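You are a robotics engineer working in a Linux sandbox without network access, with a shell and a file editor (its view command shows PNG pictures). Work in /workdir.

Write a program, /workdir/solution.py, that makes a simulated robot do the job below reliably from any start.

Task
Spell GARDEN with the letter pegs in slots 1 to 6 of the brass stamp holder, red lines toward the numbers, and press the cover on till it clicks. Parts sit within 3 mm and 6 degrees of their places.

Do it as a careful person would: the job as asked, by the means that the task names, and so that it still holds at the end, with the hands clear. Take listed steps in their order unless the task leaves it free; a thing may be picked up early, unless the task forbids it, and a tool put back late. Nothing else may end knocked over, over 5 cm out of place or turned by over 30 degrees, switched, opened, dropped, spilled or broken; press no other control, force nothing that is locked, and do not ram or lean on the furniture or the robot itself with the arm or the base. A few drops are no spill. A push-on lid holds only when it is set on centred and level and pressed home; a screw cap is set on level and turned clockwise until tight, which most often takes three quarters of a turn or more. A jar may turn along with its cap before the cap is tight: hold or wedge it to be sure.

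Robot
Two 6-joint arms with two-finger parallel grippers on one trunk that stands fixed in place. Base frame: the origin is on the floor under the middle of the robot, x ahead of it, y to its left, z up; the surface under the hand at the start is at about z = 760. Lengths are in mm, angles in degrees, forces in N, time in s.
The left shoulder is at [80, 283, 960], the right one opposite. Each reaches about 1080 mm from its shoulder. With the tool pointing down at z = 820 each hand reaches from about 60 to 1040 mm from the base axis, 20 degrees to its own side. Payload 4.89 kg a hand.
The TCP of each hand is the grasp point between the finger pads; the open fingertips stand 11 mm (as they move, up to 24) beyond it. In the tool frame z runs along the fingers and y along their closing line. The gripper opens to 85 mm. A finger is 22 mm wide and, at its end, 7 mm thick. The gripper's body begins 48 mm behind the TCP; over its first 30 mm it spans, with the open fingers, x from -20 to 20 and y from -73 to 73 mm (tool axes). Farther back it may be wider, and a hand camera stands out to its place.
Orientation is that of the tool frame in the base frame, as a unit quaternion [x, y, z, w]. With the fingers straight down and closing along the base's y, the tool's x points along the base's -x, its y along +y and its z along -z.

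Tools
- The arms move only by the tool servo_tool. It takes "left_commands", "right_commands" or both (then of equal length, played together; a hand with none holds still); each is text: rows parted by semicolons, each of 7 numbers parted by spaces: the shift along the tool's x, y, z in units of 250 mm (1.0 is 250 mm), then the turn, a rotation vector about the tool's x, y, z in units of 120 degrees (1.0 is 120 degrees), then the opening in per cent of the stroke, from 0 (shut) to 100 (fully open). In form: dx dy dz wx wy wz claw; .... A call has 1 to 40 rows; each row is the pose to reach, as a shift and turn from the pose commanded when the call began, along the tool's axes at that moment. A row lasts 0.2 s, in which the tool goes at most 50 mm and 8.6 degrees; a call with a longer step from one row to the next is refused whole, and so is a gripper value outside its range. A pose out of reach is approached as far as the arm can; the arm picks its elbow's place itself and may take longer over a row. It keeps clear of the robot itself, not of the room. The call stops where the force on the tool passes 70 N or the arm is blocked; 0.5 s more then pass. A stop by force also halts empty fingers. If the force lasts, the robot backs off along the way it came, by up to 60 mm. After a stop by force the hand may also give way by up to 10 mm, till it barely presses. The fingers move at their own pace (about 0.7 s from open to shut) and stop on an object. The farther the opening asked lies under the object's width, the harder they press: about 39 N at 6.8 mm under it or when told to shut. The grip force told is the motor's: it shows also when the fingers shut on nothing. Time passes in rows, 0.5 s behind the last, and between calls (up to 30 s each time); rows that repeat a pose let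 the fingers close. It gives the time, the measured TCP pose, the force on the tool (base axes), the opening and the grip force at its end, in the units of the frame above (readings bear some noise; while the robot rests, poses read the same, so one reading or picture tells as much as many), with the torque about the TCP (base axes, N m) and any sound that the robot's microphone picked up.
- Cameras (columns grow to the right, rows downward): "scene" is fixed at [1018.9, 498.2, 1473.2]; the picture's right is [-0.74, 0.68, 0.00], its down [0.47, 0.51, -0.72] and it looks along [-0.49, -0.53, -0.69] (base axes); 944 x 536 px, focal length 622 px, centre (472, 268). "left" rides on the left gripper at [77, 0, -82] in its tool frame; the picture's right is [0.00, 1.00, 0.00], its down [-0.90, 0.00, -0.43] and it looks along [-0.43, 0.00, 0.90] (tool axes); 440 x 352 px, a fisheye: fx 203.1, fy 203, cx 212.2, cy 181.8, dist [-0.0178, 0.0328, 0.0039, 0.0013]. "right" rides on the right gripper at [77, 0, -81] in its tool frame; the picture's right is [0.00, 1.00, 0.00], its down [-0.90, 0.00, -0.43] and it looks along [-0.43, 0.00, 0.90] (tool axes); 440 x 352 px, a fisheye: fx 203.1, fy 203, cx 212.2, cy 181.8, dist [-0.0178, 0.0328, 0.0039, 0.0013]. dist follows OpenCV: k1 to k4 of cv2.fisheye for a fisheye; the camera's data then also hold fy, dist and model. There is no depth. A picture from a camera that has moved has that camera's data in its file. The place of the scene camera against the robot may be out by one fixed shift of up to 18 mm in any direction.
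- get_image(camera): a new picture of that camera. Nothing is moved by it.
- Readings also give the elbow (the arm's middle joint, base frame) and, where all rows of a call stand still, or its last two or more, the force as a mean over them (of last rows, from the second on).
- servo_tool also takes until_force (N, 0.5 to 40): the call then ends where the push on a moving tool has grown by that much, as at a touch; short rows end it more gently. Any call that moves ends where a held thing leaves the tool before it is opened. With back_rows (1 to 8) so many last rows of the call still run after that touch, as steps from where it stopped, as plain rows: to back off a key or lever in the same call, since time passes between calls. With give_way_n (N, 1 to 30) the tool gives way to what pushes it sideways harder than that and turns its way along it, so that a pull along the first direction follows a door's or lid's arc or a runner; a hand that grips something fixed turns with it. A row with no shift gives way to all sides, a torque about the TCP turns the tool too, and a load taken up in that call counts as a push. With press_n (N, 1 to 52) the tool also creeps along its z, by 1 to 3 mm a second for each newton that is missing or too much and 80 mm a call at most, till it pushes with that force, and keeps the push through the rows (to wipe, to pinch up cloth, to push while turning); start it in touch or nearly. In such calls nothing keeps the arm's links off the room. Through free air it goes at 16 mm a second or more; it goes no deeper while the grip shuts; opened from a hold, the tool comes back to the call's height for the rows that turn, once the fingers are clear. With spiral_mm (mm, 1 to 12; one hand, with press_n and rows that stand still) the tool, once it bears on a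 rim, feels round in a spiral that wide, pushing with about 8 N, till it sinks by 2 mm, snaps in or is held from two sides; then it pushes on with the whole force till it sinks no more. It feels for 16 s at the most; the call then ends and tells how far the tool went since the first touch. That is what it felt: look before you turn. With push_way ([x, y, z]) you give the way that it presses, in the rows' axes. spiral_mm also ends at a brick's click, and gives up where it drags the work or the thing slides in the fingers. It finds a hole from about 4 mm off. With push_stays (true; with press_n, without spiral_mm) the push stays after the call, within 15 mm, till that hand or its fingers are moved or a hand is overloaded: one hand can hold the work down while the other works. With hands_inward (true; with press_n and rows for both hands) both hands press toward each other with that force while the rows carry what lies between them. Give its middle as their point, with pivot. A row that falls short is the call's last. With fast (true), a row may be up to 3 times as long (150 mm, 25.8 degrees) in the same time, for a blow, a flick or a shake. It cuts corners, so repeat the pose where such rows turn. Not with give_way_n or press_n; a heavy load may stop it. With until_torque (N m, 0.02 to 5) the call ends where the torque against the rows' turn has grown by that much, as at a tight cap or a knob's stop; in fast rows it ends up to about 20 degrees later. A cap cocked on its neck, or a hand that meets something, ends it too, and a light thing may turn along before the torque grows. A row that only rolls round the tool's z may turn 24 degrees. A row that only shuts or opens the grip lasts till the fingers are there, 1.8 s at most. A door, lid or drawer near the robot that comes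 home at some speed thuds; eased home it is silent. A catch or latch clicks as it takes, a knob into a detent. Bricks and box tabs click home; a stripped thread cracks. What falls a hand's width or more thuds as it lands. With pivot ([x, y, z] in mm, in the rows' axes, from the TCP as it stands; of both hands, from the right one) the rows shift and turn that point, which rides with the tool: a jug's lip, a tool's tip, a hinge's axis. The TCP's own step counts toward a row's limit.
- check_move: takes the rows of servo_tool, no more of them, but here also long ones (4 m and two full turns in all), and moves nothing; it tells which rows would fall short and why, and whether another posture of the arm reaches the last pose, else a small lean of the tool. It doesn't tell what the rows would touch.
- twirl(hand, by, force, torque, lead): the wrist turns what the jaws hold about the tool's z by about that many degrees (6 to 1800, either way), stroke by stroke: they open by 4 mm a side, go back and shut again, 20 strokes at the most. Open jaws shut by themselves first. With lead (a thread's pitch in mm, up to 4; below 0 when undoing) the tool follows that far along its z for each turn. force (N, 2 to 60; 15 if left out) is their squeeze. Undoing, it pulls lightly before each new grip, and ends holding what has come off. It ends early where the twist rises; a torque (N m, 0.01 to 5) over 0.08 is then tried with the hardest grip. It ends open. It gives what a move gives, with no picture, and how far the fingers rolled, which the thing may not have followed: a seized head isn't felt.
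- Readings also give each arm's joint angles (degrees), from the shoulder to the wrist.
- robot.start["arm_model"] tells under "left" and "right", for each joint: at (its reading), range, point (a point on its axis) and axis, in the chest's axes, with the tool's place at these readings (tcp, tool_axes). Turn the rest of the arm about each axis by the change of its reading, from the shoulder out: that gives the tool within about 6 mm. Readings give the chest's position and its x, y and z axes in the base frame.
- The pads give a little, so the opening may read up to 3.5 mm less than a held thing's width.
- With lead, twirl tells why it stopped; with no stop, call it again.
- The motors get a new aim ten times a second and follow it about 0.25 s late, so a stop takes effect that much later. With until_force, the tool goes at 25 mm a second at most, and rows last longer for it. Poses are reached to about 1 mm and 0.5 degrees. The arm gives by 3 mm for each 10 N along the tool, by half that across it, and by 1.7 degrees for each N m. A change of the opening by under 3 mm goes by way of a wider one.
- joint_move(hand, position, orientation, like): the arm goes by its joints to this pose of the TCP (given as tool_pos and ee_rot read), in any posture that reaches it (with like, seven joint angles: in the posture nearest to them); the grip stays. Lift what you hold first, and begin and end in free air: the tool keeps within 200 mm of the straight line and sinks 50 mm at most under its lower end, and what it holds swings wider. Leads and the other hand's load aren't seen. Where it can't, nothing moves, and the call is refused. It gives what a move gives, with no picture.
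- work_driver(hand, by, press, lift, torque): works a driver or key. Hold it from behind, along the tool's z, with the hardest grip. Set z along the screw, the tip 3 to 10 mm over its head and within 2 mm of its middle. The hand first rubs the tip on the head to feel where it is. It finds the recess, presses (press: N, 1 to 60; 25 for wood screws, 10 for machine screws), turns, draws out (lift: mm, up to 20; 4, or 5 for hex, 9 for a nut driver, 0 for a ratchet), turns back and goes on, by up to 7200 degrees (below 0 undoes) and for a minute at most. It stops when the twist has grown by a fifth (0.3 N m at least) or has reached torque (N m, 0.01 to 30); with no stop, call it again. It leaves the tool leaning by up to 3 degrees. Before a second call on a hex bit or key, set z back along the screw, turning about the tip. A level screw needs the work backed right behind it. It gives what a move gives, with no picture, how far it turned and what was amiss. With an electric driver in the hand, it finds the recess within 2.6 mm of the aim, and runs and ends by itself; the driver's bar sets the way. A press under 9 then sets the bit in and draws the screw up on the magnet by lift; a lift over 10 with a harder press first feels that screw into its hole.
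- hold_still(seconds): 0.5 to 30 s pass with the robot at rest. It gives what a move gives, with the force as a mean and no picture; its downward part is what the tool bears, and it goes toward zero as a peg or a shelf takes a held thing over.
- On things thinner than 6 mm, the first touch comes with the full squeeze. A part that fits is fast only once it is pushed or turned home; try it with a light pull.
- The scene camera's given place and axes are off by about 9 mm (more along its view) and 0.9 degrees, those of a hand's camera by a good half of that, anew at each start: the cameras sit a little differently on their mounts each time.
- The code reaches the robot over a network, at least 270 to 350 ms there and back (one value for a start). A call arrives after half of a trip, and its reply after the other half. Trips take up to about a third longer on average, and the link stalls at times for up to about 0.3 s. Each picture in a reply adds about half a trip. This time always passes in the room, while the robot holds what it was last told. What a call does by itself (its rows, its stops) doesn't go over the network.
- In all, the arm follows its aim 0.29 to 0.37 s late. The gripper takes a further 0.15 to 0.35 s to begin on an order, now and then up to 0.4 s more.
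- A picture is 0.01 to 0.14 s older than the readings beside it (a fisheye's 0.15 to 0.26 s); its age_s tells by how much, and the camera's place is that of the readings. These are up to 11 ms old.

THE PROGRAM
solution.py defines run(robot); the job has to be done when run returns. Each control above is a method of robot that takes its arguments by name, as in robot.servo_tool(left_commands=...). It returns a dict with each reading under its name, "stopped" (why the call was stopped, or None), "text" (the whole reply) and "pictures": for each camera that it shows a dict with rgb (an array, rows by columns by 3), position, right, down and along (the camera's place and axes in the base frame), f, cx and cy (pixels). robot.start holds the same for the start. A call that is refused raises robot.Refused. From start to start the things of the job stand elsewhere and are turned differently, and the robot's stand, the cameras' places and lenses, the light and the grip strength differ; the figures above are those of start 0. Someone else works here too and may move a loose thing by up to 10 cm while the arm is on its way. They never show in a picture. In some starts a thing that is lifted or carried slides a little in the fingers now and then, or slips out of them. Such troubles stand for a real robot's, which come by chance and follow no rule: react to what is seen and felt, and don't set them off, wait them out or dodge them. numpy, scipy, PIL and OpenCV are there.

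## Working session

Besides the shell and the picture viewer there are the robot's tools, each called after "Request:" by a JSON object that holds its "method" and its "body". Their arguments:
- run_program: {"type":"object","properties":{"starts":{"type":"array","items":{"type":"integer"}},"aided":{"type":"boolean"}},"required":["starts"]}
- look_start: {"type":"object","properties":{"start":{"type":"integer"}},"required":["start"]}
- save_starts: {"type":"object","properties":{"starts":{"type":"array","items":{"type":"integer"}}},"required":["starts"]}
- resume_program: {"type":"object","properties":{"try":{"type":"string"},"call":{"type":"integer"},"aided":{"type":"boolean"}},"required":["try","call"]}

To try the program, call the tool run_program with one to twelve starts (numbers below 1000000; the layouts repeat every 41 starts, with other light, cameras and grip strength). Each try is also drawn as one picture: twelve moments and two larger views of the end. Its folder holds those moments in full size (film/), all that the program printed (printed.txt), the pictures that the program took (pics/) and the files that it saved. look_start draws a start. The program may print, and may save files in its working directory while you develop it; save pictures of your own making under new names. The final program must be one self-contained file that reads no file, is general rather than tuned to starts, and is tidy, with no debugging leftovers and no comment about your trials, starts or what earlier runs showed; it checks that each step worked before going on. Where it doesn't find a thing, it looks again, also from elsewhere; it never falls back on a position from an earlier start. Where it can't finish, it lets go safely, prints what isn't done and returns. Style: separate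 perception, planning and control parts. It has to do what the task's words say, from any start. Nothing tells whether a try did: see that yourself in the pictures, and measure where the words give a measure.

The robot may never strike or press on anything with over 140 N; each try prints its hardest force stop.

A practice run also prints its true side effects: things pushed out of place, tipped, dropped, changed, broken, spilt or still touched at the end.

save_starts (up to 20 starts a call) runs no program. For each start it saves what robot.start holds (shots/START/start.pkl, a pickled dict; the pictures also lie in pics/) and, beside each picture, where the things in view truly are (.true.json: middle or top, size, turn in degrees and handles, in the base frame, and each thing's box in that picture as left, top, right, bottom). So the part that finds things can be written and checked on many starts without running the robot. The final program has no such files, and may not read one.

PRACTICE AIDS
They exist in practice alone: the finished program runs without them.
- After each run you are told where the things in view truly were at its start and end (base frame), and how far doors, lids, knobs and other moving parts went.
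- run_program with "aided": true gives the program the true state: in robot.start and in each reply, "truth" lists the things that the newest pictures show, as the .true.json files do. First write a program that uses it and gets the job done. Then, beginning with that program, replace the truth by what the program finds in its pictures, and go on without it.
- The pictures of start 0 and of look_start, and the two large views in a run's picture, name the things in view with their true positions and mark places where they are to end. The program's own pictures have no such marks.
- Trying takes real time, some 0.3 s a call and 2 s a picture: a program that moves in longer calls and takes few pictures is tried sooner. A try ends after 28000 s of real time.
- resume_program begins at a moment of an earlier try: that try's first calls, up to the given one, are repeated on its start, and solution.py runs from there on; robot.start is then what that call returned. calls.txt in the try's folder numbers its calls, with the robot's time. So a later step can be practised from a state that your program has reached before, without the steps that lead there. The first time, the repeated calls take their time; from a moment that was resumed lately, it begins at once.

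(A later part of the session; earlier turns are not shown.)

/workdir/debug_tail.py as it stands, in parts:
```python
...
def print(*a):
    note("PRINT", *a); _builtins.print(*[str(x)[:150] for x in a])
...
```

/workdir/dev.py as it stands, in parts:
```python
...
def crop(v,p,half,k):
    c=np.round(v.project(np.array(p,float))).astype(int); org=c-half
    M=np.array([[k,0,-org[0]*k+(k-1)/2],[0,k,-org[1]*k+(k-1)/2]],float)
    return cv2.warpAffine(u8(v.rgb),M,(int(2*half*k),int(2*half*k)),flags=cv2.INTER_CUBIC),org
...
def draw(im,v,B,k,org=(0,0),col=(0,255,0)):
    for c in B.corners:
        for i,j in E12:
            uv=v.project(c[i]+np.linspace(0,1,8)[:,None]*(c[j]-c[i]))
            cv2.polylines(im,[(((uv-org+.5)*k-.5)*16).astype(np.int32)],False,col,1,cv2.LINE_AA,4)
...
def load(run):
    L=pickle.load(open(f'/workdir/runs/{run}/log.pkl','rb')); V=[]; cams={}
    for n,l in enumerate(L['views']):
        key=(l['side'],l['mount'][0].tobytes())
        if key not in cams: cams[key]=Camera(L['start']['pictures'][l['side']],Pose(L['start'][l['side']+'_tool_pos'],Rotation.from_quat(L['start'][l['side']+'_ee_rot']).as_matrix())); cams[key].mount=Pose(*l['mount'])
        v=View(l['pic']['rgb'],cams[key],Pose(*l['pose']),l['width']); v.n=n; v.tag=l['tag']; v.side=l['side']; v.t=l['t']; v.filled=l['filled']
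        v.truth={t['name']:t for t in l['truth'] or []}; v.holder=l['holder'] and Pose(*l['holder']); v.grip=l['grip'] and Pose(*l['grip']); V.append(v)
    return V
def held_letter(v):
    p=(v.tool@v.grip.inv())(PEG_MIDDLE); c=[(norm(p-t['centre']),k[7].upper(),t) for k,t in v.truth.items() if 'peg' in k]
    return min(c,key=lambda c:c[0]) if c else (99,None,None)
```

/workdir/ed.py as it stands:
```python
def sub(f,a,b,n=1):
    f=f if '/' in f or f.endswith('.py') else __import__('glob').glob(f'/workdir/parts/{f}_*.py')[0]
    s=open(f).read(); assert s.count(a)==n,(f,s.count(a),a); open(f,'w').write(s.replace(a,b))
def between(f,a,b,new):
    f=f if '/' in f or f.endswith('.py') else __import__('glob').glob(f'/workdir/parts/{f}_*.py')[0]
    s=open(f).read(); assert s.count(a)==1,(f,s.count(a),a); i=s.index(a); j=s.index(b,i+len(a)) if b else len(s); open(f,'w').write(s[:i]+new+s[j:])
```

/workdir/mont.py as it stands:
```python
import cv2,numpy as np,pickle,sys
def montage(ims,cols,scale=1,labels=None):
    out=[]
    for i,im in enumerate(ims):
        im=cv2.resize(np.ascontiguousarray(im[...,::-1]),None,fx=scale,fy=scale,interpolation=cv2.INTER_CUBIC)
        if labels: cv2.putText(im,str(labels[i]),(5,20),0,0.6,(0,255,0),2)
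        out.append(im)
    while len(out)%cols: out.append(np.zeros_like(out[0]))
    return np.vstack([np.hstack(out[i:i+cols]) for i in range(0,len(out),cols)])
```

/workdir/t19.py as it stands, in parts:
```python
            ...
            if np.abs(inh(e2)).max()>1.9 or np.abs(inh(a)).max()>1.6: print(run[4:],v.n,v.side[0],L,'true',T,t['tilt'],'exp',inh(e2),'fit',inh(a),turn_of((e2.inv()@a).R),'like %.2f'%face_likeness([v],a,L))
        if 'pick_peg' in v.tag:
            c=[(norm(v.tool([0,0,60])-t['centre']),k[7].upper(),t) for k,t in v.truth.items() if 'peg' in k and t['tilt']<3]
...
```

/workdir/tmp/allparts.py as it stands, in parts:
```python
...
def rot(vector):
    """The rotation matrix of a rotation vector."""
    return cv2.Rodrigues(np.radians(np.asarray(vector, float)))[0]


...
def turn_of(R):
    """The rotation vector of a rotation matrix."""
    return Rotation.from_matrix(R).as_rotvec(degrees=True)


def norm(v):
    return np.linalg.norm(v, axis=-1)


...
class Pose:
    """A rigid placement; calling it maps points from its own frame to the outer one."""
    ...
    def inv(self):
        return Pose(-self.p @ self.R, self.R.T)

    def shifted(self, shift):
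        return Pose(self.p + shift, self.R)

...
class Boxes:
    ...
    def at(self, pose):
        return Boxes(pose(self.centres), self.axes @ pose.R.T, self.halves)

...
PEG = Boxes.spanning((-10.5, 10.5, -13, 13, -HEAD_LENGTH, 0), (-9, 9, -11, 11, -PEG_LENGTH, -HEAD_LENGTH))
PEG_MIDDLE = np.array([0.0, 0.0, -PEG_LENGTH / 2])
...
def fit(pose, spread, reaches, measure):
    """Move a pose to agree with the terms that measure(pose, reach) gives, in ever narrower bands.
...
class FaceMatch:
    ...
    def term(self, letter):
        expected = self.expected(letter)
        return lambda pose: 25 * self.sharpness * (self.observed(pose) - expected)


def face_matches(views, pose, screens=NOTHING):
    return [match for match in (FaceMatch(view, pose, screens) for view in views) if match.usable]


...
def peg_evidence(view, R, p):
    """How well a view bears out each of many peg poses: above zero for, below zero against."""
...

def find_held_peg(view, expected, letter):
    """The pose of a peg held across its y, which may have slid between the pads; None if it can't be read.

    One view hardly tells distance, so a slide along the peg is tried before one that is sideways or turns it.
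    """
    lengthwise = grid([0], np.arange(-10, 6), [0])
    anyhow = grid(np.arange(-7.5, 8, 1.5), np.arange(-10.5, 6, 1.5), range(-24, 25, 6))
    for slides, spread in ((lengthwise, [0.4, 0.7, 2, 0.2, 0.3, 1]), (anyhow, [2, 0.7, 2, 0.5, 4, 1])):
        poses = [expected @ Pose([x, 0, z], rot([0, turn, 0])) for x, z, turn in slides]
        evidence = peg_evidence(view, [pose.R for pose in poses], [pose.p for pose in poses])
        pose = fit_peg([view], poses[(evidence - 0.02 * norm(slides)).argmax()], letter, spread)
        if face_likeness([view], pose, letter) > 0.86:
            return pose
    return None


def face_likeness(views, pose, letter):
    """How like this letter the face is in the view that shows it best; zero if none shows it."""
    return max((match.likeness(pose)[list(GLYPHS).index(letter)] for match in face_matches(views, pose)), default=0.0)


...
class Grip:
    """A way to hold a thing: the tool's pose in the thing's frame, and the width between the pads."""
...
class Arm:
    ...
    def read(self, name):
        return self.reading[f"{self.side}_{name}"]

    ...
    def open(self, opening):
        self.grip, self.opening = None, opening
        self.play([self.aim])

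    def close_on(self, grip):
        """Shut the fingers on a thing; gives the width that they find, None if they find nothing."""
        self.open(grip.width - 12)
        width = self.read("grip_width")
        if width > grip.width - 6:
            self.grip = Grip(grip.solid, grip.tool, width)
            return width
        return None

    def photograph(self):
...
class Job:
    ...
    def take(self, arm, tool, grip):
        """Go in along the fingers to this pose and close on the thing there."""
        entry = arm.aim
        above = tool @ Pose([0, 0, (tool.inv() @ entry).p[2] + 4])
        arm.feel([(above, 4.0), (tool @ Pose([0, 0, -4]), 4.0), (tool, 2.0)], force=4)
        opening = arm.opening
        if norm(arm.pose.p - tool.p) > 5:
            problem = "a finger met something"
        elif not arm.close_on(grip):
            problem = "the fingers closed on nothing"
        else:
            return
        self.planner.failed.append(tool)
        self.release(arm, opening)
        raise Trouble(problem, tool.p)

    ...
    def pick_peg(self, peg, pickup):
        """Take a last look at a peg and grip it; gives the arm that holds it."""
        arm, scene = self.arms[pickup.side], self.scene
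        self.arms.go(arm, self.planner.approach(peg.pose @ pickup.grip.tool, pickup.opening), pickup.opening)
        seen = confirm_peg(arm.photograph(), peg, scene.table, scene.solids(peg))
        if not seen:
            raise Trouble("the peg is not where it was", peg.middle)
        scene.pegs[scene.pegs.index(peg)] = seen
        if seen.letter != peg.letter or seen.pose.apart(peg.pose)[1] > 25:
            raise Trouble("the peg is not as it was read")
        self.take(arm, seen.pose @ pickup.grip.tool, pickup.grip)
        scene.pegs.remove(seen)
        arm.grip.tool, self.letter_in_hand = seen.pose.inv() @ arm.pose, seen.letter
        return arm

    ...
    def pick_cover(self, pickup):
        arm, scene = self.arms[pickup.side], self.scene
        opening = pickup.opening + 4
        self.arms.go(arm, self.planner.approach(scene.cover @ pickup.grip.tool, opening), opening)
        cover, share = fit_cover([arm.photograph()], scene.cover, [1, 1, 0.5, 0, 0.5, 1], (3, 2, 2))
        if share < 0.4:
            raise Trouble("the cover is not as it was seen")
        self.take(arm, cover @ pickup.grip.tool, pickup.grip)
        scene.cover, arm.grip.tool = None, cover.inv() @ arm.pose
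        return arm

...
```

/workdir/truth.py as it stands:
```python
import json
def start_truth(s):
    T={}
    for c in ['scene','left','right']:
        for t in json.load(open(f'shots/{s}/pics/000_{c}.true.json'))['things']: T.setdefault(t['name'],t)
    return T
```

```bash
cd /workdir && cat > t20.py <<'EOF'
from dev import *
ims=[];lab=[]
for run,ns in [('012_start0',[47,180,184,190,139,192,105]),('012_start22',[161,101])]:
    V=load(run)
    for n in ns:
        v=V[n]
        e=v.tool@v.grip.inv(); d,L,t=held_letter(v)
        r=v.tool.inv()@e; off=r(PEG_MIDDLE*.5)[1]; e2=v.tool@r.shifted([0,-off,0])
        T=Pose(np.array(t['centre'],float)-e2.R@PEG_MIDDLE,e2.R)
        zs=np.arange(-7,4); P=[e2@Pose([0,0,z]) for z in zs]
        print(n,'true dz %.1f'%(e2.inv()@T).p[2]); print('   ev',peg_evidence(v,[p.R for p in P],[p.p for p in P])); print('   lk',np.array([face_likeness([v],p,L) for p in P]))
        im,org=crop(v,e2(PEG_MIDDLE*.5),42,3); im2=im.copy(); draw(im2,v,PEG.at(T),3,org); ims+=[im,im2]; lab+=[n,n]
cv2.imwrite('tmp/a.png',montage(ims,6,1,lab))
EOF
python t20.py
```

```text
47 true dz -4.4
   ev [0.08 0.5  0.79 0.88 0.74 0.92 0.8  0.62 0.49 0.39 0.32]
   lk [0.25 0.53 0.81 0.92 0.92 0.91 0.86 0.65 0.47 0.5  0.51]
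180 true dz -2.6
   ev [-0.16  0.23  0.51  0.66  0.71  0.88  0.9   0.93  0.77  0.58  0.35]
   lk [0.13 0.33 0.64 0.89 0.91 0.9  0.88 0.77 0.56 0.41 0.42]
184 true dz -1.7
   ev [-0.59 -0.57 -0.4   0.05  0.46  0.65  0.69  0.74  0.88  0.99  0.72]
   lk [0.05 0.09 0.09 0.21 0.46 0.78 0.9  0.9  0.89 0.86 0.67]
190 true dz -4.1
   ev [0.12 0.47 0.67 0.76 0.66 0.55 0.52 0.77 0.72 0.6  0.35]
   lk [0.57 0.81 0.95 0.96 0.95 0.93 0.81 0.65 0.51 0.42 0.38]
139 true dz 0.1
   ev [-0.64 -0.46 -0.19  0.15  0.46  0.59  0.5   0.46  0.44  0.58  0.67]
   lk [0.06 0.1  0.11 0.26 0.53 0.81 0.92 0.91 0.9  0.86 0.67]
192 true dz -3.3
   ev [-0.65 -0.61 -0.54 -0.17  0.26  0.4   0.6   0.6   0.69  0.7   0.8 ]
   lk [-0.12  0.05  0.25  0.49  0.73  0.92  0.96  0.95  0.94  0.86  0.69]
105 true dz 2.3
   ev [-0.27 -0.19 -0.13 -0.02  0.37  0.85  1.32  1.6   1.51  1.1   0.75]
   lk [0.1  0.18 0.2  0.33 0.54 0.79 0.95 0.97 0.97 0.93 0.74]
161 true dz -2.7
   ev [-1.29 -1.01 -0.71 -0.12  0.47  0.86  1.14  1.16  0.97  0.48 -0.06]
   lk [-0.03  0.09  0.2   0.37  0.63  0.87  0.96  0.96  0.97  0.84  0.5 ]
101 true dz -2.9
   ev [-0.81 -0.53 -0.17  0.41  0.81  0.87  0.87  0.7   0.07 -0.49 -0.7 ]
   lk [0.18 0.33 0.53 0.77 0.94 0.96 0.97 0.96 0.83 0.59 0.33]
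```

View /workdir/tmp/a.png

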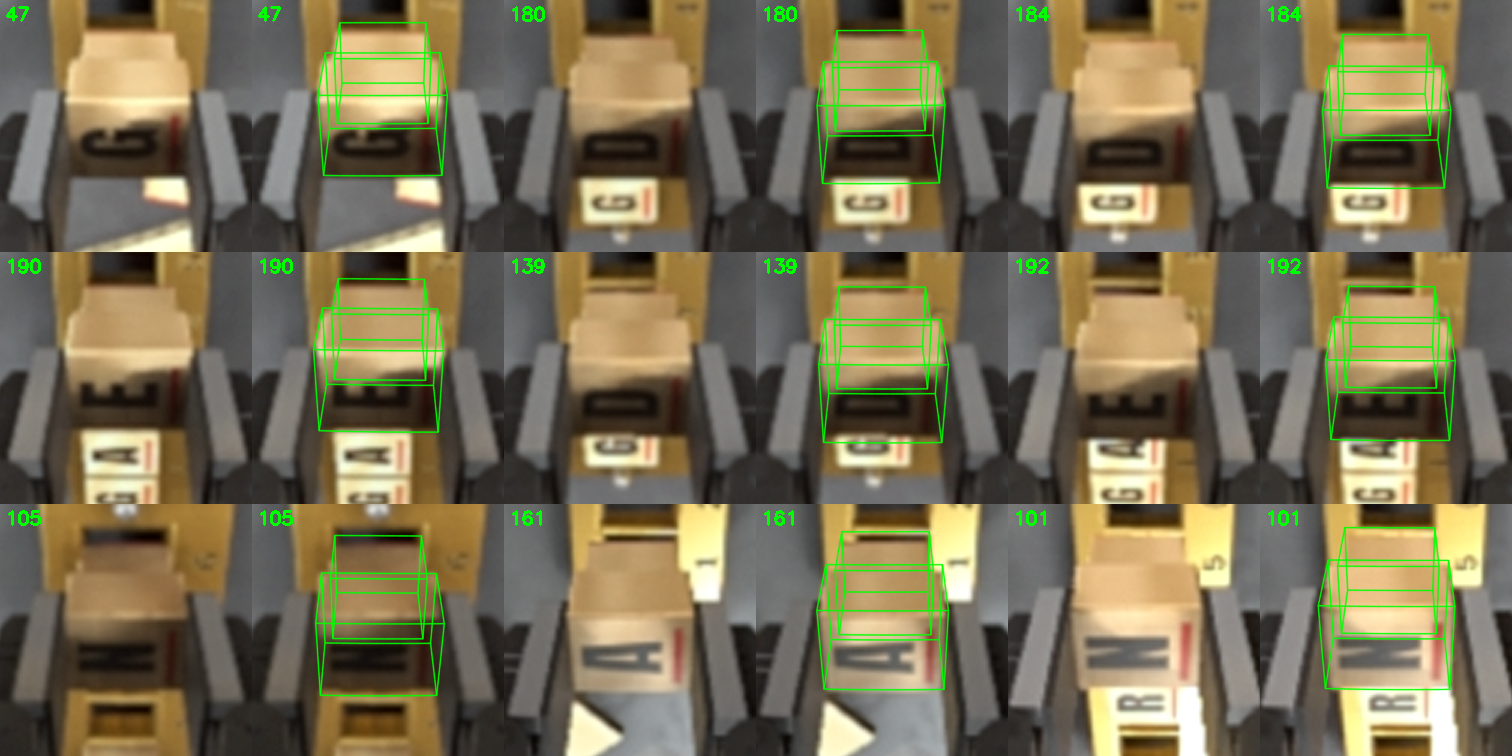

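```bash
cd /workdir && python - <<'EOF'
from ed import *
between('e','def find_held_peg(','def face_likeness(','''def find_held_peg(view, expected, letter):
    """The pose of a held peg, which may have slid down between the pads; None if it doesn't show its letter."""
    for match in face_matches([view], expected):
        misfit = match.term(letter)
        pose = min((expected @ Pose([0, 0, -slide]) for slide in range(-5, 11)), key=lambda at: norm(misfit(at)))
        pose = fit(pose, [0.15, 0.7, 2, 0, 0, 1], range(3), lambda *_: [misfit])
        if face_likeness([view], pose, letter) > 0.83:
            return pose
    return None


''')
sub('g','''    def close_on(self, grip):
        """Shut the fingers on a thing; gives the width that they find, None if they find nothing."""
        self.open(grip.width - 12)
        width = self.read("grip_width")
        if width > grip.width - 6:
            self.grip = Grip(grip.solid, grip.tool, width)
            return width
        return None
''','''    def close_on(self, grip, tool):
        """Shut the fingers on a thing for this grip, which asks for the given tool pose; False if none is there."""
        self.open(grip.width - 12)
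        width = self.read("grip_width")
        if width > grip.width - 6:
            along_pads = (tool.inv() @ self.pose).p * [1, 0, 1]
            self.grip = Grip(grip.solid, grip.tool @ Pose(along_pads), width)
        return self.grip is not None
''')
sub('h','elif not arm.close_on(grip):','elif not arm.close_on(grip, tool):')
sub('h','''        arm.grip.tool, self.letter_in_hand = seen.pose.inv() @ arm.pose, seen.letter
''','''        self.letter_in_hand = seen.letter
''')
sub('h','''        scene.cover, arm.grip.tool = None, cover.inv() @ arm.pose
''','''        scene.cover = None
''')
EOF
sed -i "s/if 'pick_peg' in v.tag:/if 0:/" t19.py; time python t19.py 2>&1 | grep -v Warn; grep -n "view10[2-9] " -A12 runs/012_start0/notes.txt | sed -n '25,60p' | cut -c1-260
```

```text
  return _methods._mean(a, axis=axis, dtype=dtype,
  ret = ret.dtype.type(ret / rcount)
  ret = _var(a, axis=axis, dtype=dtype, out=out, ddof=ddof,
  arrmean = um.true_divide(arrmean, div, out=arrmean,
  ret = ret.dtype.type(ret / rcount)
start0 47 l G true [ 0.65  0.34 35.7 ] 1 exp [-0.53 -0.38 -4.36] fit [-0.58 -0.49 -1.41] [-0.   -0.    0.29] like 0.92
start0 70 r R true [-0.89 -0.29 33.79] 0 exp [-0.33  0.3  -2.78] fit [-0.35  0.27  0.5 ] [ 0.    0.   -0.05] like 0.94
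start0 72 r R true [-2.76  0.11 32.49] 0 exp [ 1.32 -0.11 -1.36] fit [ 1.3  -0.28 -2.23] [-0.    0.    0.21] like 0.95
start0 96 l E true [ 0.3  -0.47 32.8 ] 1 exp [ 0.61  0.41 -1.71] fit [ 0.59  0.44 -2.01] [-0.    0.   -0.07] like 0.97
start0 98 l E true [-1.19  0.13 33.5 ] 0 exp [ 0.57 -0.19 -1.56] fit [ 0.6  -0.28 -2.37] [0.   0.   0.03] like 0.97
start0 105 r N true [-1.25  0.08 32.86] 4 exp [-0.64 -0.09  2.38] fit [-0.66 -0.07  2.04] [-0.   -0.    0.23] like 0.97
start0 174 r R true [-1.88 -0.14 30.09] 0 exp [-0.48  0.14  1.66] fit [-0.44  0.12  1.72] [-0.    0.   -0.21] like 0.95
start0 180 r D true [-0.57 -0.42 34.2 ] 0 exp [ 0.25  0.41 -2.64] fit [ 0.25  0.34 -0.43] [0.  0.  0.1] like 0.90
start0 184 r D true [-0.64 -0.15 33.7 ] 0 exp [ 1.04  0.13 -1.73] fit [ 1.   -0.05 -1.67] [ 0.   -0.    0.25] like 0.90
start0 190 l E true [ 1.32 -0.3  35.52] 1 exp [ 0.01  0.38 -4.11] fit [-0.05  0.43 -0.5 ] [-0.   -0.    0.07] like 0.96
start0 192 l E true [-0.53  0.41 34.79] 0 exp [ 1.64 -0.37 -3.31] fit [ 1.69 -0.46 -3.16] [-0.   -0.   -0.23] like 0.95
start0 194 l E true [ 0.3   0.57 34.8 ] 1 exp [ 1.78 -0.51 -3.54] fit [ 1.8  -0.49 -3.19] [-0.    0.   -0.01] like 0.95
[ 0.   -0.05 -0.56] [0.71 0.35 1.01] 0 nan nan
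start22 101 r N true [-1.27  0.32 34.38] 1 exp [ 0.41 -0.26 -2.87] fit [ 0.42  0.41 -1.65] [-0.  -0.   0.2] like 0.97
start22 102 r N true [-0.77  0.51 33.89] 0 exp [ 0.75 -0.55 -2.15] fit [ 0.75  0.03 -2.11] [0.   0.   0.21] like 0.97
start22 103 r N true [-1.14 -0.07 33.7 ] 0 exp [ 1.27  0.03 -1.86] fit [ 1.26  0.62 -1.82] [ 0.   -0.    0.31] like 0.97
start22 111 r G true [ 1.54 -0.07 30.11] 0 exp [-1.68  0.11  1.17] fit [-1.68  0.67  0.76] [-0.    0.    0.27] like 0.95
start22 115 r G true [ 1.67  0.21 30.31] 0 exp [-1.72 -0.18  1.12] fit [-1.72  0.51  0.73] [-0.   -0.    0.21] like 0.95
start22 144 l E true [ 1.89  0.54 35.  ] 1 exp [-0.17 -0.53 -2.74] fit [-0.17 -0.63 -0.17] [-0.   0.  -0.4] like 0.96
start22 145 l E true [ 2.26 -0.67 34.97] 1 exp [ 0.19  0.71 -1.4 ] fit [ 0.19  0.6  -1.64] [ 0.    0.   -0.02] like 0.97
start22 161 l A true [ 0.9  -0.23 34.4 ] 0 exp [ 0.69  0.22 -2.74] fit [ 0.71  0.15 -2.7 ] [ 0.   -0.   -0.01] like 0.96
start22 163 l A true [ 1.02  0.34 33.6 ] 1 exp [ 0.51 -0.36 -1.42] fit [ 0.5  -0.37 -1.73] [-0.   -0.    0.14] like 0.97
start22 165 l A true [ 1.7   0.21 33.4 ] 0 exp [-0.07 -0.22 -1.79] fit [-0.07 -0.28 -1.83] [0.   0.   0.16] like 0.96
start22 175 l D true [-1.51 -0.21 33.59] 0 exp [ 1.08  0.21 -1.94] fit [ 1.1   0.16 -1.55] [-0.   0.  -0.1] like 0.97
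start22 177 l D true [-1.2   0.26 33.8 ] 0 exp [ 1.11 -0.25 -1.79] fit [ 1.11 -0.3  -1.9 ] [-0.    0.   -0.16] like 0.97
[-0.41  0.12 -0.31] [0.64 0.44 0.88] 0 nan nan
687-1024.7        TRUE letter n peg [708.0, -77.0, 804.0] yaw -105.0 tilt 4 [785.0, 823.0]
688-1024.7      . right 9 {'until_force': 4} [707.2 -80.4 836.7] err [-0.38 -1.07 -0.71] F [0.1, -0.3, -0.5] M [0.02, 0.01, 0.02] w 26.0 39.2 []
689:1024.7    view105 right set_letter/insert/sight_peg [707.2 -80.4 836.7]
690-1024.7    < find_held_peg <[708.39 -76.17 820.2 ] yaw -105.0 z[ 0. -0.  1.]> cpu 0.1
691-1024.7    < track_holder <[723.15 -22.11 779.9 ] yaw -105.1 z[0. 0. 1.]> cpu 0.0
692-1029.3        TRUE letter n peg [709.0, -76.0, 781.0] yaw -105.0 tilt 4 [762.0, 800.0]
693-1029.3      . right 13 {'until_force': 8} [708.3 -78.7 813.2] err [0.72 0.73 2.8 ] F [-1.8, 2.8, 0.0] M [0.04, 0.11, -0.03] w 26.0 38.8 ['stopped in row 13 (right hand): the force on the tool changed by as much as was asked; the commanded pose now ']
694-1031.5        TRUE letter n peg [709.0, -75.0, 779.0] yaw -105.0 tilt 0 [761.0, 798.0]
695-1031.5      . right 1 {} [708.6 -79.2 814.2] err [1.02 0.23 1.  ] F [0.3, 0.3, 1.0] M [0.02, -0.05, 0.02] w 33.6 0.1 []
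696-1033.4    > check_seated [right 5]
697:1033.4     view106 right set_letter/insert/check_seated [708.1 -81.6 844.9]
698-1033.4     < track_holder <[723.29 -22.47 779.9 ] yaw -104.9 z[0. 0. 1.]> cpu 0.0
699-1033.4  > proofread []
700-1040.7     . right 1 {} [769.6 -31.6 836.1] err [0.73 2.85 0.66] F [-0.2, -1.4, -1.0] M [0.01, 0.0, -0.02] w 85.2 0.1 []
701:1040.7   view107 right persist/proofread/look [769.6 -31.6 836.1]
702-1040.7   < track_holder <[722.9  -21.59 779.9 ] yaw -105.1 z[0. 0. 1.]> cpu 0.0
703-1040.7   < letters_seated {1: np.float64(0.9912137474178329), 5: np.float64(0.9912079498824111)} cpu 0.0
704-1040.7  > set_letter [0]
705-1040.7   > candidate [G]
706-1040.7   < candidate Peg(G mid [600.16  20.31 778.36] yaw -104.1 z[0. 0. 1.] like 0.98 ev 2.05) cpu 0.0
707-1040.7   > pick_peg [Peg(G mid [600.16  20.31 778.36] yaw -104.1 z[0. 0. 1.] like 0.98 ev 2.05)
708-            Pickup(left w26 open 38 cost 2.3 <[-2.    0.   13.01] yaw -0.0 z[ 0.  0. -1.]>)]
709:1050.9    view108 left persist/set_letter/pick_peg [603.4  25.3 841.3]
710-1050.9    < confirm_peg Peg(G mid [599.96  20.26 779.1 ] yaw -105.2 z[0. 0. 1.] like 0.95 ev 1.81) cpu 0.1
711-1050.9    > take [left <[600.48  22.19 810.61] yaw -105.2 z[ 0.  0. -1.]>]
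712-1055.0       . left 11 {'until_force': 4} [603.   24.6 810.3] err [ 2.52  2.41 -0.31] F [-0.1, 0.2, 0.0] M [0.0, 0.02, 0.01] w 37.5 0.1 []
713-1056.8       . left 1 {} [603.   24.6 810.3] err [ 1.26  1.2  -0.16] F [-0.5, -0.2, -0.3] M [-0.01, -0.02, 0.02] w 26.1 38.8 []
714-1056.8   < pick_peg left cpu 0.2
715-1056.8   > insert [left 0]
716-1061.0        TRUE letter g peg [740.0, 33.0, 837.0] yaw -105.0 tilt 0 [818.0, 855.0]
717:1061.0    view109 left set_letter/insert/sight_peg [741.1  38.  868.7]
718-1061.0    < find_held_peg <[739.64  33.51 856.13] yaw -105.3 z[-0.01  0.01  1.  ]> cpu 0.1
719-1061.0    < track_holder <[722.54 -21.53 779.9 ] yaw -105.1 z[0. 0. 1.]> cpu 0.0
720-1064.7        TRUE letter g peg [737.0, 33.0, 801.0] yaw -104.0 tilt 1 [782.0, 820.0]
721-1064.7      . left 10 {'until_force': 4} [738.9  37.9 832.9] err [ 0.47  1.94 -0.59] F [0.1, 0.8, 0.3] M [0.01, -0.02, -0.01] w 26.1 38.4 []
722-1064.7    view110 left set_letter/insert/sight_peg [738.9  37.9 832.9]
real	0m15.178s
user	0m14.947s
sys	0m0.423s
```

```bash
cd /workdir && cat > t21.py <<'EOF'
from dev import *
import re
run=sys.argv[1]; a,b=float(sys.argv[2]),float(sys.argv[3])
L=pickle.load(open(f'runs/{run}/log.pkl','rb'))
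P=lambda r,s: Pose(r[s+'_tool_pos'],Rotation.from_quat(r[s+'_ee_rot']).as_matrix())
cmd={s:P(L['start'],s) for s in ('left','right')}; shown=0
for name,k,r in L['calls']:
    if name!='servo_tool': continue
    s='left' if 'left_commands' in k else 'right'
    rows=np.array([[float(x) for x in row.split()] for row in k[s+'_commands'].split(';')])
    last=rows[-1]; cmd[s]=cmd[s]@Pose(last[:3]*250,rot(last[3:6]*120)); m=P(r,s)
    if r['stopped'] and not shown: print(r['stopped']); shown=1
    if a<r['time']<b: print('%7.1f'%r['time'],s[0],'%2d'%len(rows),'move %4.0f %4.0f'%(norm(last[:3])*250,norm(last[3:6])*120),m.p,'err',m.p-cmd[s].p,turn_of(m.R@cmd[s].R.T),[x for x in k if 'comm' not in x],'STOP' if r['stopped'] else '')
    if r['stopped']: cmd[s]=m
EOF
python t21.py 012_start0 900 1130
```

```text
stopped in row 14 (left hand): the force on the tool changed by as much as was asked; the commanded pose now lies on the row's line, as far along as the tool got
  900.4 l 21 move   65    0 [600.3  80.1 812.3] err [-0.41 -0.7   7.26] [-0.    0.   -0.09] ['until_force'] STOP
  902.7 l  1 move    0    0 [600.3  80.  812.3] err [ 0.  -0.1  0. ] [0. 0. 0.] [] 
  904.6 l  4 move   31    0 [599.9  80.6 842.4] err [-0.56  0.61 -0.62] [0. 0. 0.] [] 
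  906.9 l  3 move    1    0 [599.9  80.5 842.5] err [-0.    0.07 -0.29] [-0.    0.   -0.12] [] 
  910.7 l 10 move   31    0 [599.5  80.7 811.2] err [-0.11  0.74 -0.42] [ 0.   -0.   -0.13] ['until_force'] 
  912.3 l  1 move    0    0 [599.4  80.7 811.2] err [-0.21  0.74 -0.42] [ 0.   -0.   -0.13] [] 
  916.4 l 15 move  185    1 [713.8 -53.7 868.8] err [-0.15 -0.06  0.17] [-0.2  -0.3  -0.02] [] 
  920.2 l 10 move  176    0 [599.5  81.2 869.1] err [-0.41  0.61 -0.68] [0. 0. 0.] [] 
  925.1 l 21 move   65    0 [599.9  81.7 811.4] err [0.34 0.88 6.62] [0. 0. 0.] ['until_force'] STOP
  926.7 l  1 move    0    0 [599.8  81.6 811.4] err [-0.1 -0.1  0. ] [0. 0. 0.] [] 
  928.7 l  4 move   32    0 [599.8  80.9 843.6] err [-0.27 -0.69  0.58] [-0.02 -0.16 -0.  ] [] 
  931.1 l  3 move    1    0 [600.   80.3 843.4] err [-0.66 -0.97  0.61] [-0.    0.   -0.13] [] 
  934.9 l 10 move   31    0 [600.1  80.3 812. ] err [ 0.02 -1.43  0.43] [-0.    0.   -0.36] ['until_force'] 
  936.6 l  1 move    0    0 [600.1  80.3 812. ] err [ 0.02 -1.43  0.43] [-0.    0.    0.14] [] 
  940.7 l 15 move  187    0 [715.  -56.3 870.5] err [ 0.31 -2.2   1.46] [-0.2  -0.3   0.21] [] 
  944.5 l 10 move  176    0 [600.   78.4 871.3] err [-0.65 -1.74  1.1 ] [-0.  0.  0.] [] 
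  949.4 l 21 move   65    0 [600.   80.2 811.9] err [-0.31 -0.17  6.7 ] [ 0.07 -0.09 -0.  ] ['until_force'] STOP
  951.2 l  1 move    0    0 [600.   80.2 811.9] err [0. 0. 0.] [-0.07  0.09  0.  ] [] 
  953.0 l  4 move   31    0 [600.   80.  843.4] err [-0.11 -0.05  0.33] [-0.07  0.09  0.  ] [] 
  955.5 l  3 move    2    0 [600.2  81.4 843.3] err [ 0.67 -0.3   0.45] [-0.14  0.18  0.14] [] 
  959.2 l 10 move   32    0 [599.9  81.8 811.5] err [-0.27 -0.32  0.26] [-0.07  0.09  0.03] ['until_force'] 
  961.1 l  1 move    0    0 [599.9  81.8 811.4] err [-0.27 -0.32  0.16] [-0.07  0.09  0.03] [] 
  965.2 l 15 move  186    0 [712.8 -52.8 869.8] err [-0.88  0.43  0.91] [ 0.07 -0.09 -0.18] [] 
  969.0 l 10 move  176    0 [598.7  82.3 871.5] err [-0.94  1.29  1.47] [ 0. -0.  0.] [] 
  973.8 l 21 move   65    0 [599.3  80.6 811.3] err [-0.1  -0.72  6.27] [ 0. -0.  0.] ['until_force'] STOP
  976.0 l  1 move    0    0 [599.3  80.6 811.4] err [0.  0.  0.1] [0. 0. 0.] [] 
  977.8 l  4 move   32    0 [599.8  80.4 844.5] err [ 0.38 -0.05  1.48] [-0.09 -0.07  0.  ] [] 
  982.4 l 17 move  480   75 [501.  532.8 980.8] err [ 0.48  3.8  -1.6 ] [-0.27  0.25  0.23] [] 
  987.7 r 21 move  379  131 [ 621.3 -200.9  843. ] err [-1.55 -2.34  0.39] [-0.59 -0.21 -0.22] [] 
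  991.3 r  9 move   25    2 [ 621.6 -199.5  818.1] err [-1.68 -1.38  0.14] [-0.59 -0.2   0.08] ['until_force'] 
  993.2 r  1 move    0    0 [ 621.5 -199.6  818.1] err [-1.78 -1.48  0.14] [-0.59 -0.2   0.08] [] 
  997.7 r 17 move  158   54 [705.3 -76.  869.2] err [-1.57 -1.45 -0.42] [-0.26 -0.14  0.27] [] 
 1002.0 r 12 move  250    0 [ 597.  -300.6  870.6] err [-1.54 -1.26  1.35] [-0.18 -0.14 -0.  ] [] 
 1005.7 r 21 move   65    0 [ 597.  -300.1  818. ] err [-1.38 -0.96 13.75] [-0.18 -0.14 -0.  ] ['until_force'] STOP
 1007.4 r  1 move    0    0 [ 597.  -300.1  818. ] err [0. 0. 0.] [0. 0. 0.] [] 
 1009.1 r  3 move   25    0 [ 596.9 -300.1  843. ] err [-0.1   0.   -0.01] [0. 0. 0.] [] 
 1011.5 r  3 move    2    0 [ 598.4 -301.   842.7] err [-0.27 -0.09 -0.53] [ 0.15 -0.09  0.08] [] 
 1015.0 r  9 move   25    1 [ 596.9 -300.1  819. ] err [-0.06 -0.72  1.05] [-0.   -0.   -0.33] ['until_force'] 
 1016.8 r  1 move    0    0 [ 596.9 -300.1  819. ] err [-0.06 -0.72  1.05] [-0.   -0.    0.24] [] 
 1021.1 r 16 move  254    1 [707.4 -77.  871.1] err [ 0.07 -0.81  0.67] [ 0.07 -0.09  0.11] [] 
 1024.7 r  9 move   34    4 [707.2 -80.4 836.7] err [-0.15 -1.27 -0.19] [-0.2   0.02 -0.04] ['until_force'] 
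 1029.3 r 13 move   27    0 [708.3 -78.7 813.2] err [ 0.76 -0.01  2.97] [0.2 0.2 0.1] ['until_force'] STOP
 1031.5 r  1 move    0    0 [708.6 -79.2 814.2] err [ 0.3 -0.5  1. ] [-0.45 -0.36  0.15] [] 
 1033.4 r  4 move   31    0 [708.1 -81.6 844.9] err [ 0.25 -0.76  0.95] [-0.38 -0.45  0.14] [] 
 1039.4 r 21 move   78   92 [769.5 -31.5 836. ] err [-0.09  2.19  0.61] [-0.24 -0.36 -0.3 ] [] 
 1040.7 r  1 move    0    0 [769.6 -31.6 836.1] err [0.01 2.09 0.71] [-0.24 -0.36 -0.3 ] [] 
 1046.4 r 20 move  582   21 [ 499.8 -530.4  984. ] err [-2.11 -0.07  4.97] [-0.32 -0.32 -0.33] [] 
 1050.9 l 17 move  535   76 [603.4  25.3 841.3] err [ 2.72  3.28 -1.21] [0.11 0.23 0.17] [] 
 1055.0 l 11 move   32    1 [603.   24.6 810.3] err [ 2.61  2.48 -0.03] [0.02 0.16 0.22] ['until_force'] 
 1056.8 l  1 move    0    0 [603.   24.6 810.3] err [ 2.61  2.48 -0.03] [0.02 0.16 0.22] [] 
 1061.0 l 15 move  151    1 [741.1  38.  868.7] err [ 1.98  3.71 -0.32] [-0.14  0.18  0.33] [] 
 1064.7 l 10 move   36    1 [738.9  37.9 832.9] err [ 1.74  3.33 -0.03] [-0.14  0.15  0.37] ['until_force'] 
 1069.3 l 13 move   27    1 [739.   36.9 811.4] err [2.11 3.07 5.22] [-0.62  0.26  0.26] ['until_force'] STOP
 1070.9 l  1 move    0    0 [739.   38.2 811.7] err [0.  1.3 0.3] [ 0.44 -0.38 -0.01] [] 
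 1072.8 l  4 move   32    0 [739.5  37.8 842.9] err [-0.34  0.82 -0.77] [ 0.44 -0.38 -0.01] [] 
 1078.5 l 19 move  565   76 [498.7 529.3 982.4] err [-0.93 -1.35  3.51] [0.46 0.22 0.08] [] 
 1083.0 r 17 move  518   75 [601.5 -41.5 844.8] err [ 1.33 -1.63  1.49] [-0.15 -0.45 -0.15] [] 
 1088.0 r 16 move   95   75 [594.6 -99.7 919.9] err [ 0.73 -0.73  3.02] [-0.2  -0.55 -0.44] [] 
 1090.8 r  5 move  134    0 [713.5 -41.7 920.8] err [-0.26 -2.94  4.13] [-0.2  -0.55 -0.33] [] 
 1093.5 r  5 move  134    0 [595.2  19.1 921.6] err [ 1.54 -1.93  4.29] [-0.2  -0.55 -0.33] [] 
 1098.6 r 15 move   96   75 [600.8 -40.7 846.2] err [ 0.63 -0.83  2.89] [-0.29 -0.27 -0.48] [] 
 1102.5 r 11 move   33    1 [601.3 -41.8 812.3] err [ 1.23 -1.88  2.21] [-0.29 -0.27 -0.45] ['until_force'] 
 1104.4 r  1 move    0    0 [601.1 -42.  813.1] err [ 1.03 -2.08  3.01] [-0.29 -0.27 -0.45] [] 
 1108.3 r 14 move  143    1 [727.8 -15.9 875.1] err [ 1.46 -2.19  2.86] [-0.04 -0.22 -0.51] [] 
 1111.9 r  9 move  126    0 [601.6 -23.6 874.8] err [ 0.55 -1.06  2.13] [-0.29 -0.27 -0.51] [] 
 1117.2 r 21 move   65    0 [602.4 -23.7 813.4] err [ 1.58 -1.39  5.73] [-0.29 -0.27 -0.51] ['until_force'] STOP
 1118.9 r  1 move    0    0 [602.4 -23.7 813.4] err [0. 0. 0.] [0. 0. 0.] [] 
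 1120.7 r  3 move   30    0 [602.  -24.1 842.8] err [-0.36 -0.45 -0.21] [0. 0. 0.] [] 
 1123.1 r  3 move    1    0 [601.3 -22.5 842.9] err [-0.68 -0.25  0.11] [-0.    0.    0.06] [] 
 1127.1 r 11 move   33    0 [603.7 -22.8 811.3] err [-0.2   0.45  1.45] [ 0.   -0.   -0.01] ['until_force'] 
 1129.0 r  1 move    0    0 [603.7 -22.9 811.3] err [-0.2   0.35  1.45] [ 0.   -0.   -0.01] [] 
```

```bash
cd /workdir && for r in 011_start1 011_start22 012_start0 012_start22; do echo == $r $(grep -c "> take" runs/$r/notes.txt) takes; grep PRINT runs/$r/notes.txt | cut -c9- | sed 's/^ *//' | sort | uniq -c; grep -B7 -A4 "lost what" runs/$r/notes.txt | grep "TRUE\|lost\|take\|stopped" | cut -c1-200; done
```

```text
== 011_start1 15 takes
      1 PRINT GARDEN is set and the cover has clicked on.
      1 PRINT set_letter: the peg is not where it was
      8 PRINT set_letter: the peg sits badly in the fingers
== 011_start22 39 takes
      1 PRINT Not done: G is not in slot 1; the cover is not on
      2 PRINT set_letter: the left hand lost what it held
     28 PRINT set_letter: the peg sits badly in the fingers
 629.5         TRUE letter d peg [600.0, 41.0, 779.0] yaw 137.0 tilt 1 [760.0, 797.0]
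 633.1        TRUE letter d peg [608.0, 23.0, 778.0] yaw 138.0 tilt 0 [760.0, 797.0]
 633.1      . left 14 {} [664.1 -73.8 873.3] err [ 0.05 -0.    3.02] F [0.7, -0.2, -0.4] M [-0.03, 0.0, 0.0] w 13.9 0.1 ['stopped in row 14 (left hand): the held thing left the tool; the commanded pos
 633.1  PRINT set_letter: the left hand lost what it held
1080.0    > take [left <[600.16  40.04 811.81] yaw 138.0 z[ 0.  0. -1.]>]
1088.3      . left 13 {} [655.1 -57.6 882.4] err [-10.34  18.3   12.64] F [-1.4, 0.4, -0.1] M [-0.04, -0.07, 0.01] w 13.9 0.0 ['stopped in row 11 (left hand): the held thing left the tool; the command
1088.3  PRINT set_letter: the left hand lost what it held
== 012_start0 56 takes
      1 PRINT Not done: R is not in slot 3; D is not in slot 4; E is not in slot 5; the cover is not on
      3 PRINT set_letter: the left hand lost what it held
      3 PRINT set_letter: the peg is not where it was
     42 PRINT set_letter: the peg sits badly in the fingers
      3 PRINT set_letter: the right hand lost what it held
 152.6        TRUE letter g peg [599.0, 79.0, 830.0] yaw 52.0 tilt 91 [819.0, 841.0]
 156.3        TRUE letter g peg [600.0, 84.0, 772.0] yaw 98.0 tilt 90 [760.0, 783.0]
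 156.3      . left 21 {'until_force': 3} [609.7  81.  805.7] err [ 0.12 -0.3  16.12] F [1.0, -1.6, 3.9] M [-0.01, 0.01, 0.0] w 14.8 3.2 ['stopped in row 14 (left hand): the force on the tool changed b
 156.3  PRINT set_letter: the left hand lost what it held
 161.7       TRUE letter g peg [599.0, 85.0, 770.0] yaw -172.0 tilt 90 [760.0, 781.0]
 728.2    > take [left <[646.77 322.83 818.66] yaw 103.8 z[ 0.  0. -1.]>]
 736.7      . left 21 {} [655.4 276.6 882.4] err [-49.27 233.23   0.5 ] F [-0.5, 0.3, -0.3] M [0.04, 0.01, 0.01] w 14.0 0.0 ['stopped in row 11 (left hand): the held thing left the tool; the commanded
 736.7  PRINT set_letter: the left hand lost what it held
 802.3    > take [right <[598.33 -98.91 810.32] yaw -105.1 z[ 0.  0. -1.]>]
 812.3        TRUE letter d peg [664.0, -58.0, 778.0] yaw -105.0 tilt 0 [760.0, 797.0]
 812.3      . right 15 {} [714.3 -27.5 871.2] err [-0.12  0.23 -0.38] F [-0.6, 0.6, -0.3] M [-0.04, 0.01, -0.01] w 13.5 0.0 ['stopped in row 15 (right hand): the held thing left the tool; the commande
 812.3  PRINT set_letter: the right hand lost what it held
1132.9        TRUE letter r peg [727.0, -13.0, 838.0] yaw -106.0 tilt 0 [819.0, 857.0]
1136.9       TRUE letter r peg [611.0, 25.0, 770.0] yaw -105.0 tilt 90 [760.0, 781.0]
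1136.9     . right 9 {} [602.5  -3.  871.2] err [ 1.94 -1.2  -0.18] F [-1.1, -0.1, 1.0] M [-0.01, -0.02, 0.02] w 13.9 0.3 ['stopped in row 9 (right hand): the held thing left the tool; the commanded p
1136.9  PRINT set_letter: the right hand lost what it held
1225.7         TRUE letter r peg [600.0, 20.0, 771.0] yaw -99.0 tilt 90 [760.0, 781.0]
1230.3        TRUE letter r peg [615.0, -7.0, 770.0] yaw -97.0 tilt 90 [760.0, 781.0]
1230.3      . left 21 {} [580.8  16.9 882.1] err [-0.71  5.27  0.2 ] F [-0.6, -0.1, -0.6] M [-0.03, -0.01, 0.02] w 14.5 0.0 ['stopped in row 18 (left hand): the held thing left the tool; the commanded
1230.3  PRINT set_letter: the left hand lost what it held
1310.6       TRUE letter d peg [599.0, -80.0, 838.0] yaw -105.0 tilt 0 [819.0, 857.0]
1313.7       TRUE letter d peg [600.0, -81.0, 778.0] yaw -104.0 tilt 0 [760.0, 797.0]
1313.7     . right 21 {'until_force': 3} [600.3 -79.7 825.7] err [-0.45  0.25 19.73] F [-0.2, 0.1, -0.1] M [-0.03, -0.01, 0.01] w 14.1 0.1 ['stopped in row 12 (right hand): the held thing left the too
1313.7  PRINT set_letter: the right hand lost what it held
== 012_start22 60 takes
      1 PRINT Not done: G is not in slot 1; A is not in slot 2; D is not in slot 4; the cover is not on
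      2 PRINT set_letter: the left hand lost what it held
      1 PRINT set_letter: the peg is not where it was
     53 PRINT set_letter: the peg sits badly in the fingers
 886.5       TRUE letter e peg [620.0, 142.0, 840.0] yaw 136.0 tilt 1 [821.0, 858.0]
 889.2       TRUE letter e peg [621.0, 140.0, 786.0] yaw 136.0 tilt 0 [768.0, 805.0]
 889.2     . left 21 {'until_force': 3} [621.2 140.8 840.2] err [ 1.14 -0.12 34.89] F [-0.6, 0.0, 0.1] M [-0.02, 0.0, 0.02] w 14.1 0.1 ['stopped in row 9 (left hand): the held thing left the tool; the
 889.2  PRINT set_letter: the left hand lost what it held
1231.3       TRUE letter a peg [600.0, 41.0, 838.0] yaw 138.0 tilt 1 [819.0, 856.0]
1234.3       TRUE letter a peg [600.0, 40.0, 778.0] yaw 138.0 tilt 0 [760.0, 797.0]
1234.3     . left 21 {'until_force': 3} [601.   39.5 826.4] err [-0.54  0.39 20.38] F [-0.2, -0.1, 1.5] M [-0.04, -0.01, -0.02] w 14.0 0.0 ['stopped in row 11 (left hand): the held thing left the tool
1234.3  PRINT set_letter: the left hand lost what it held
```

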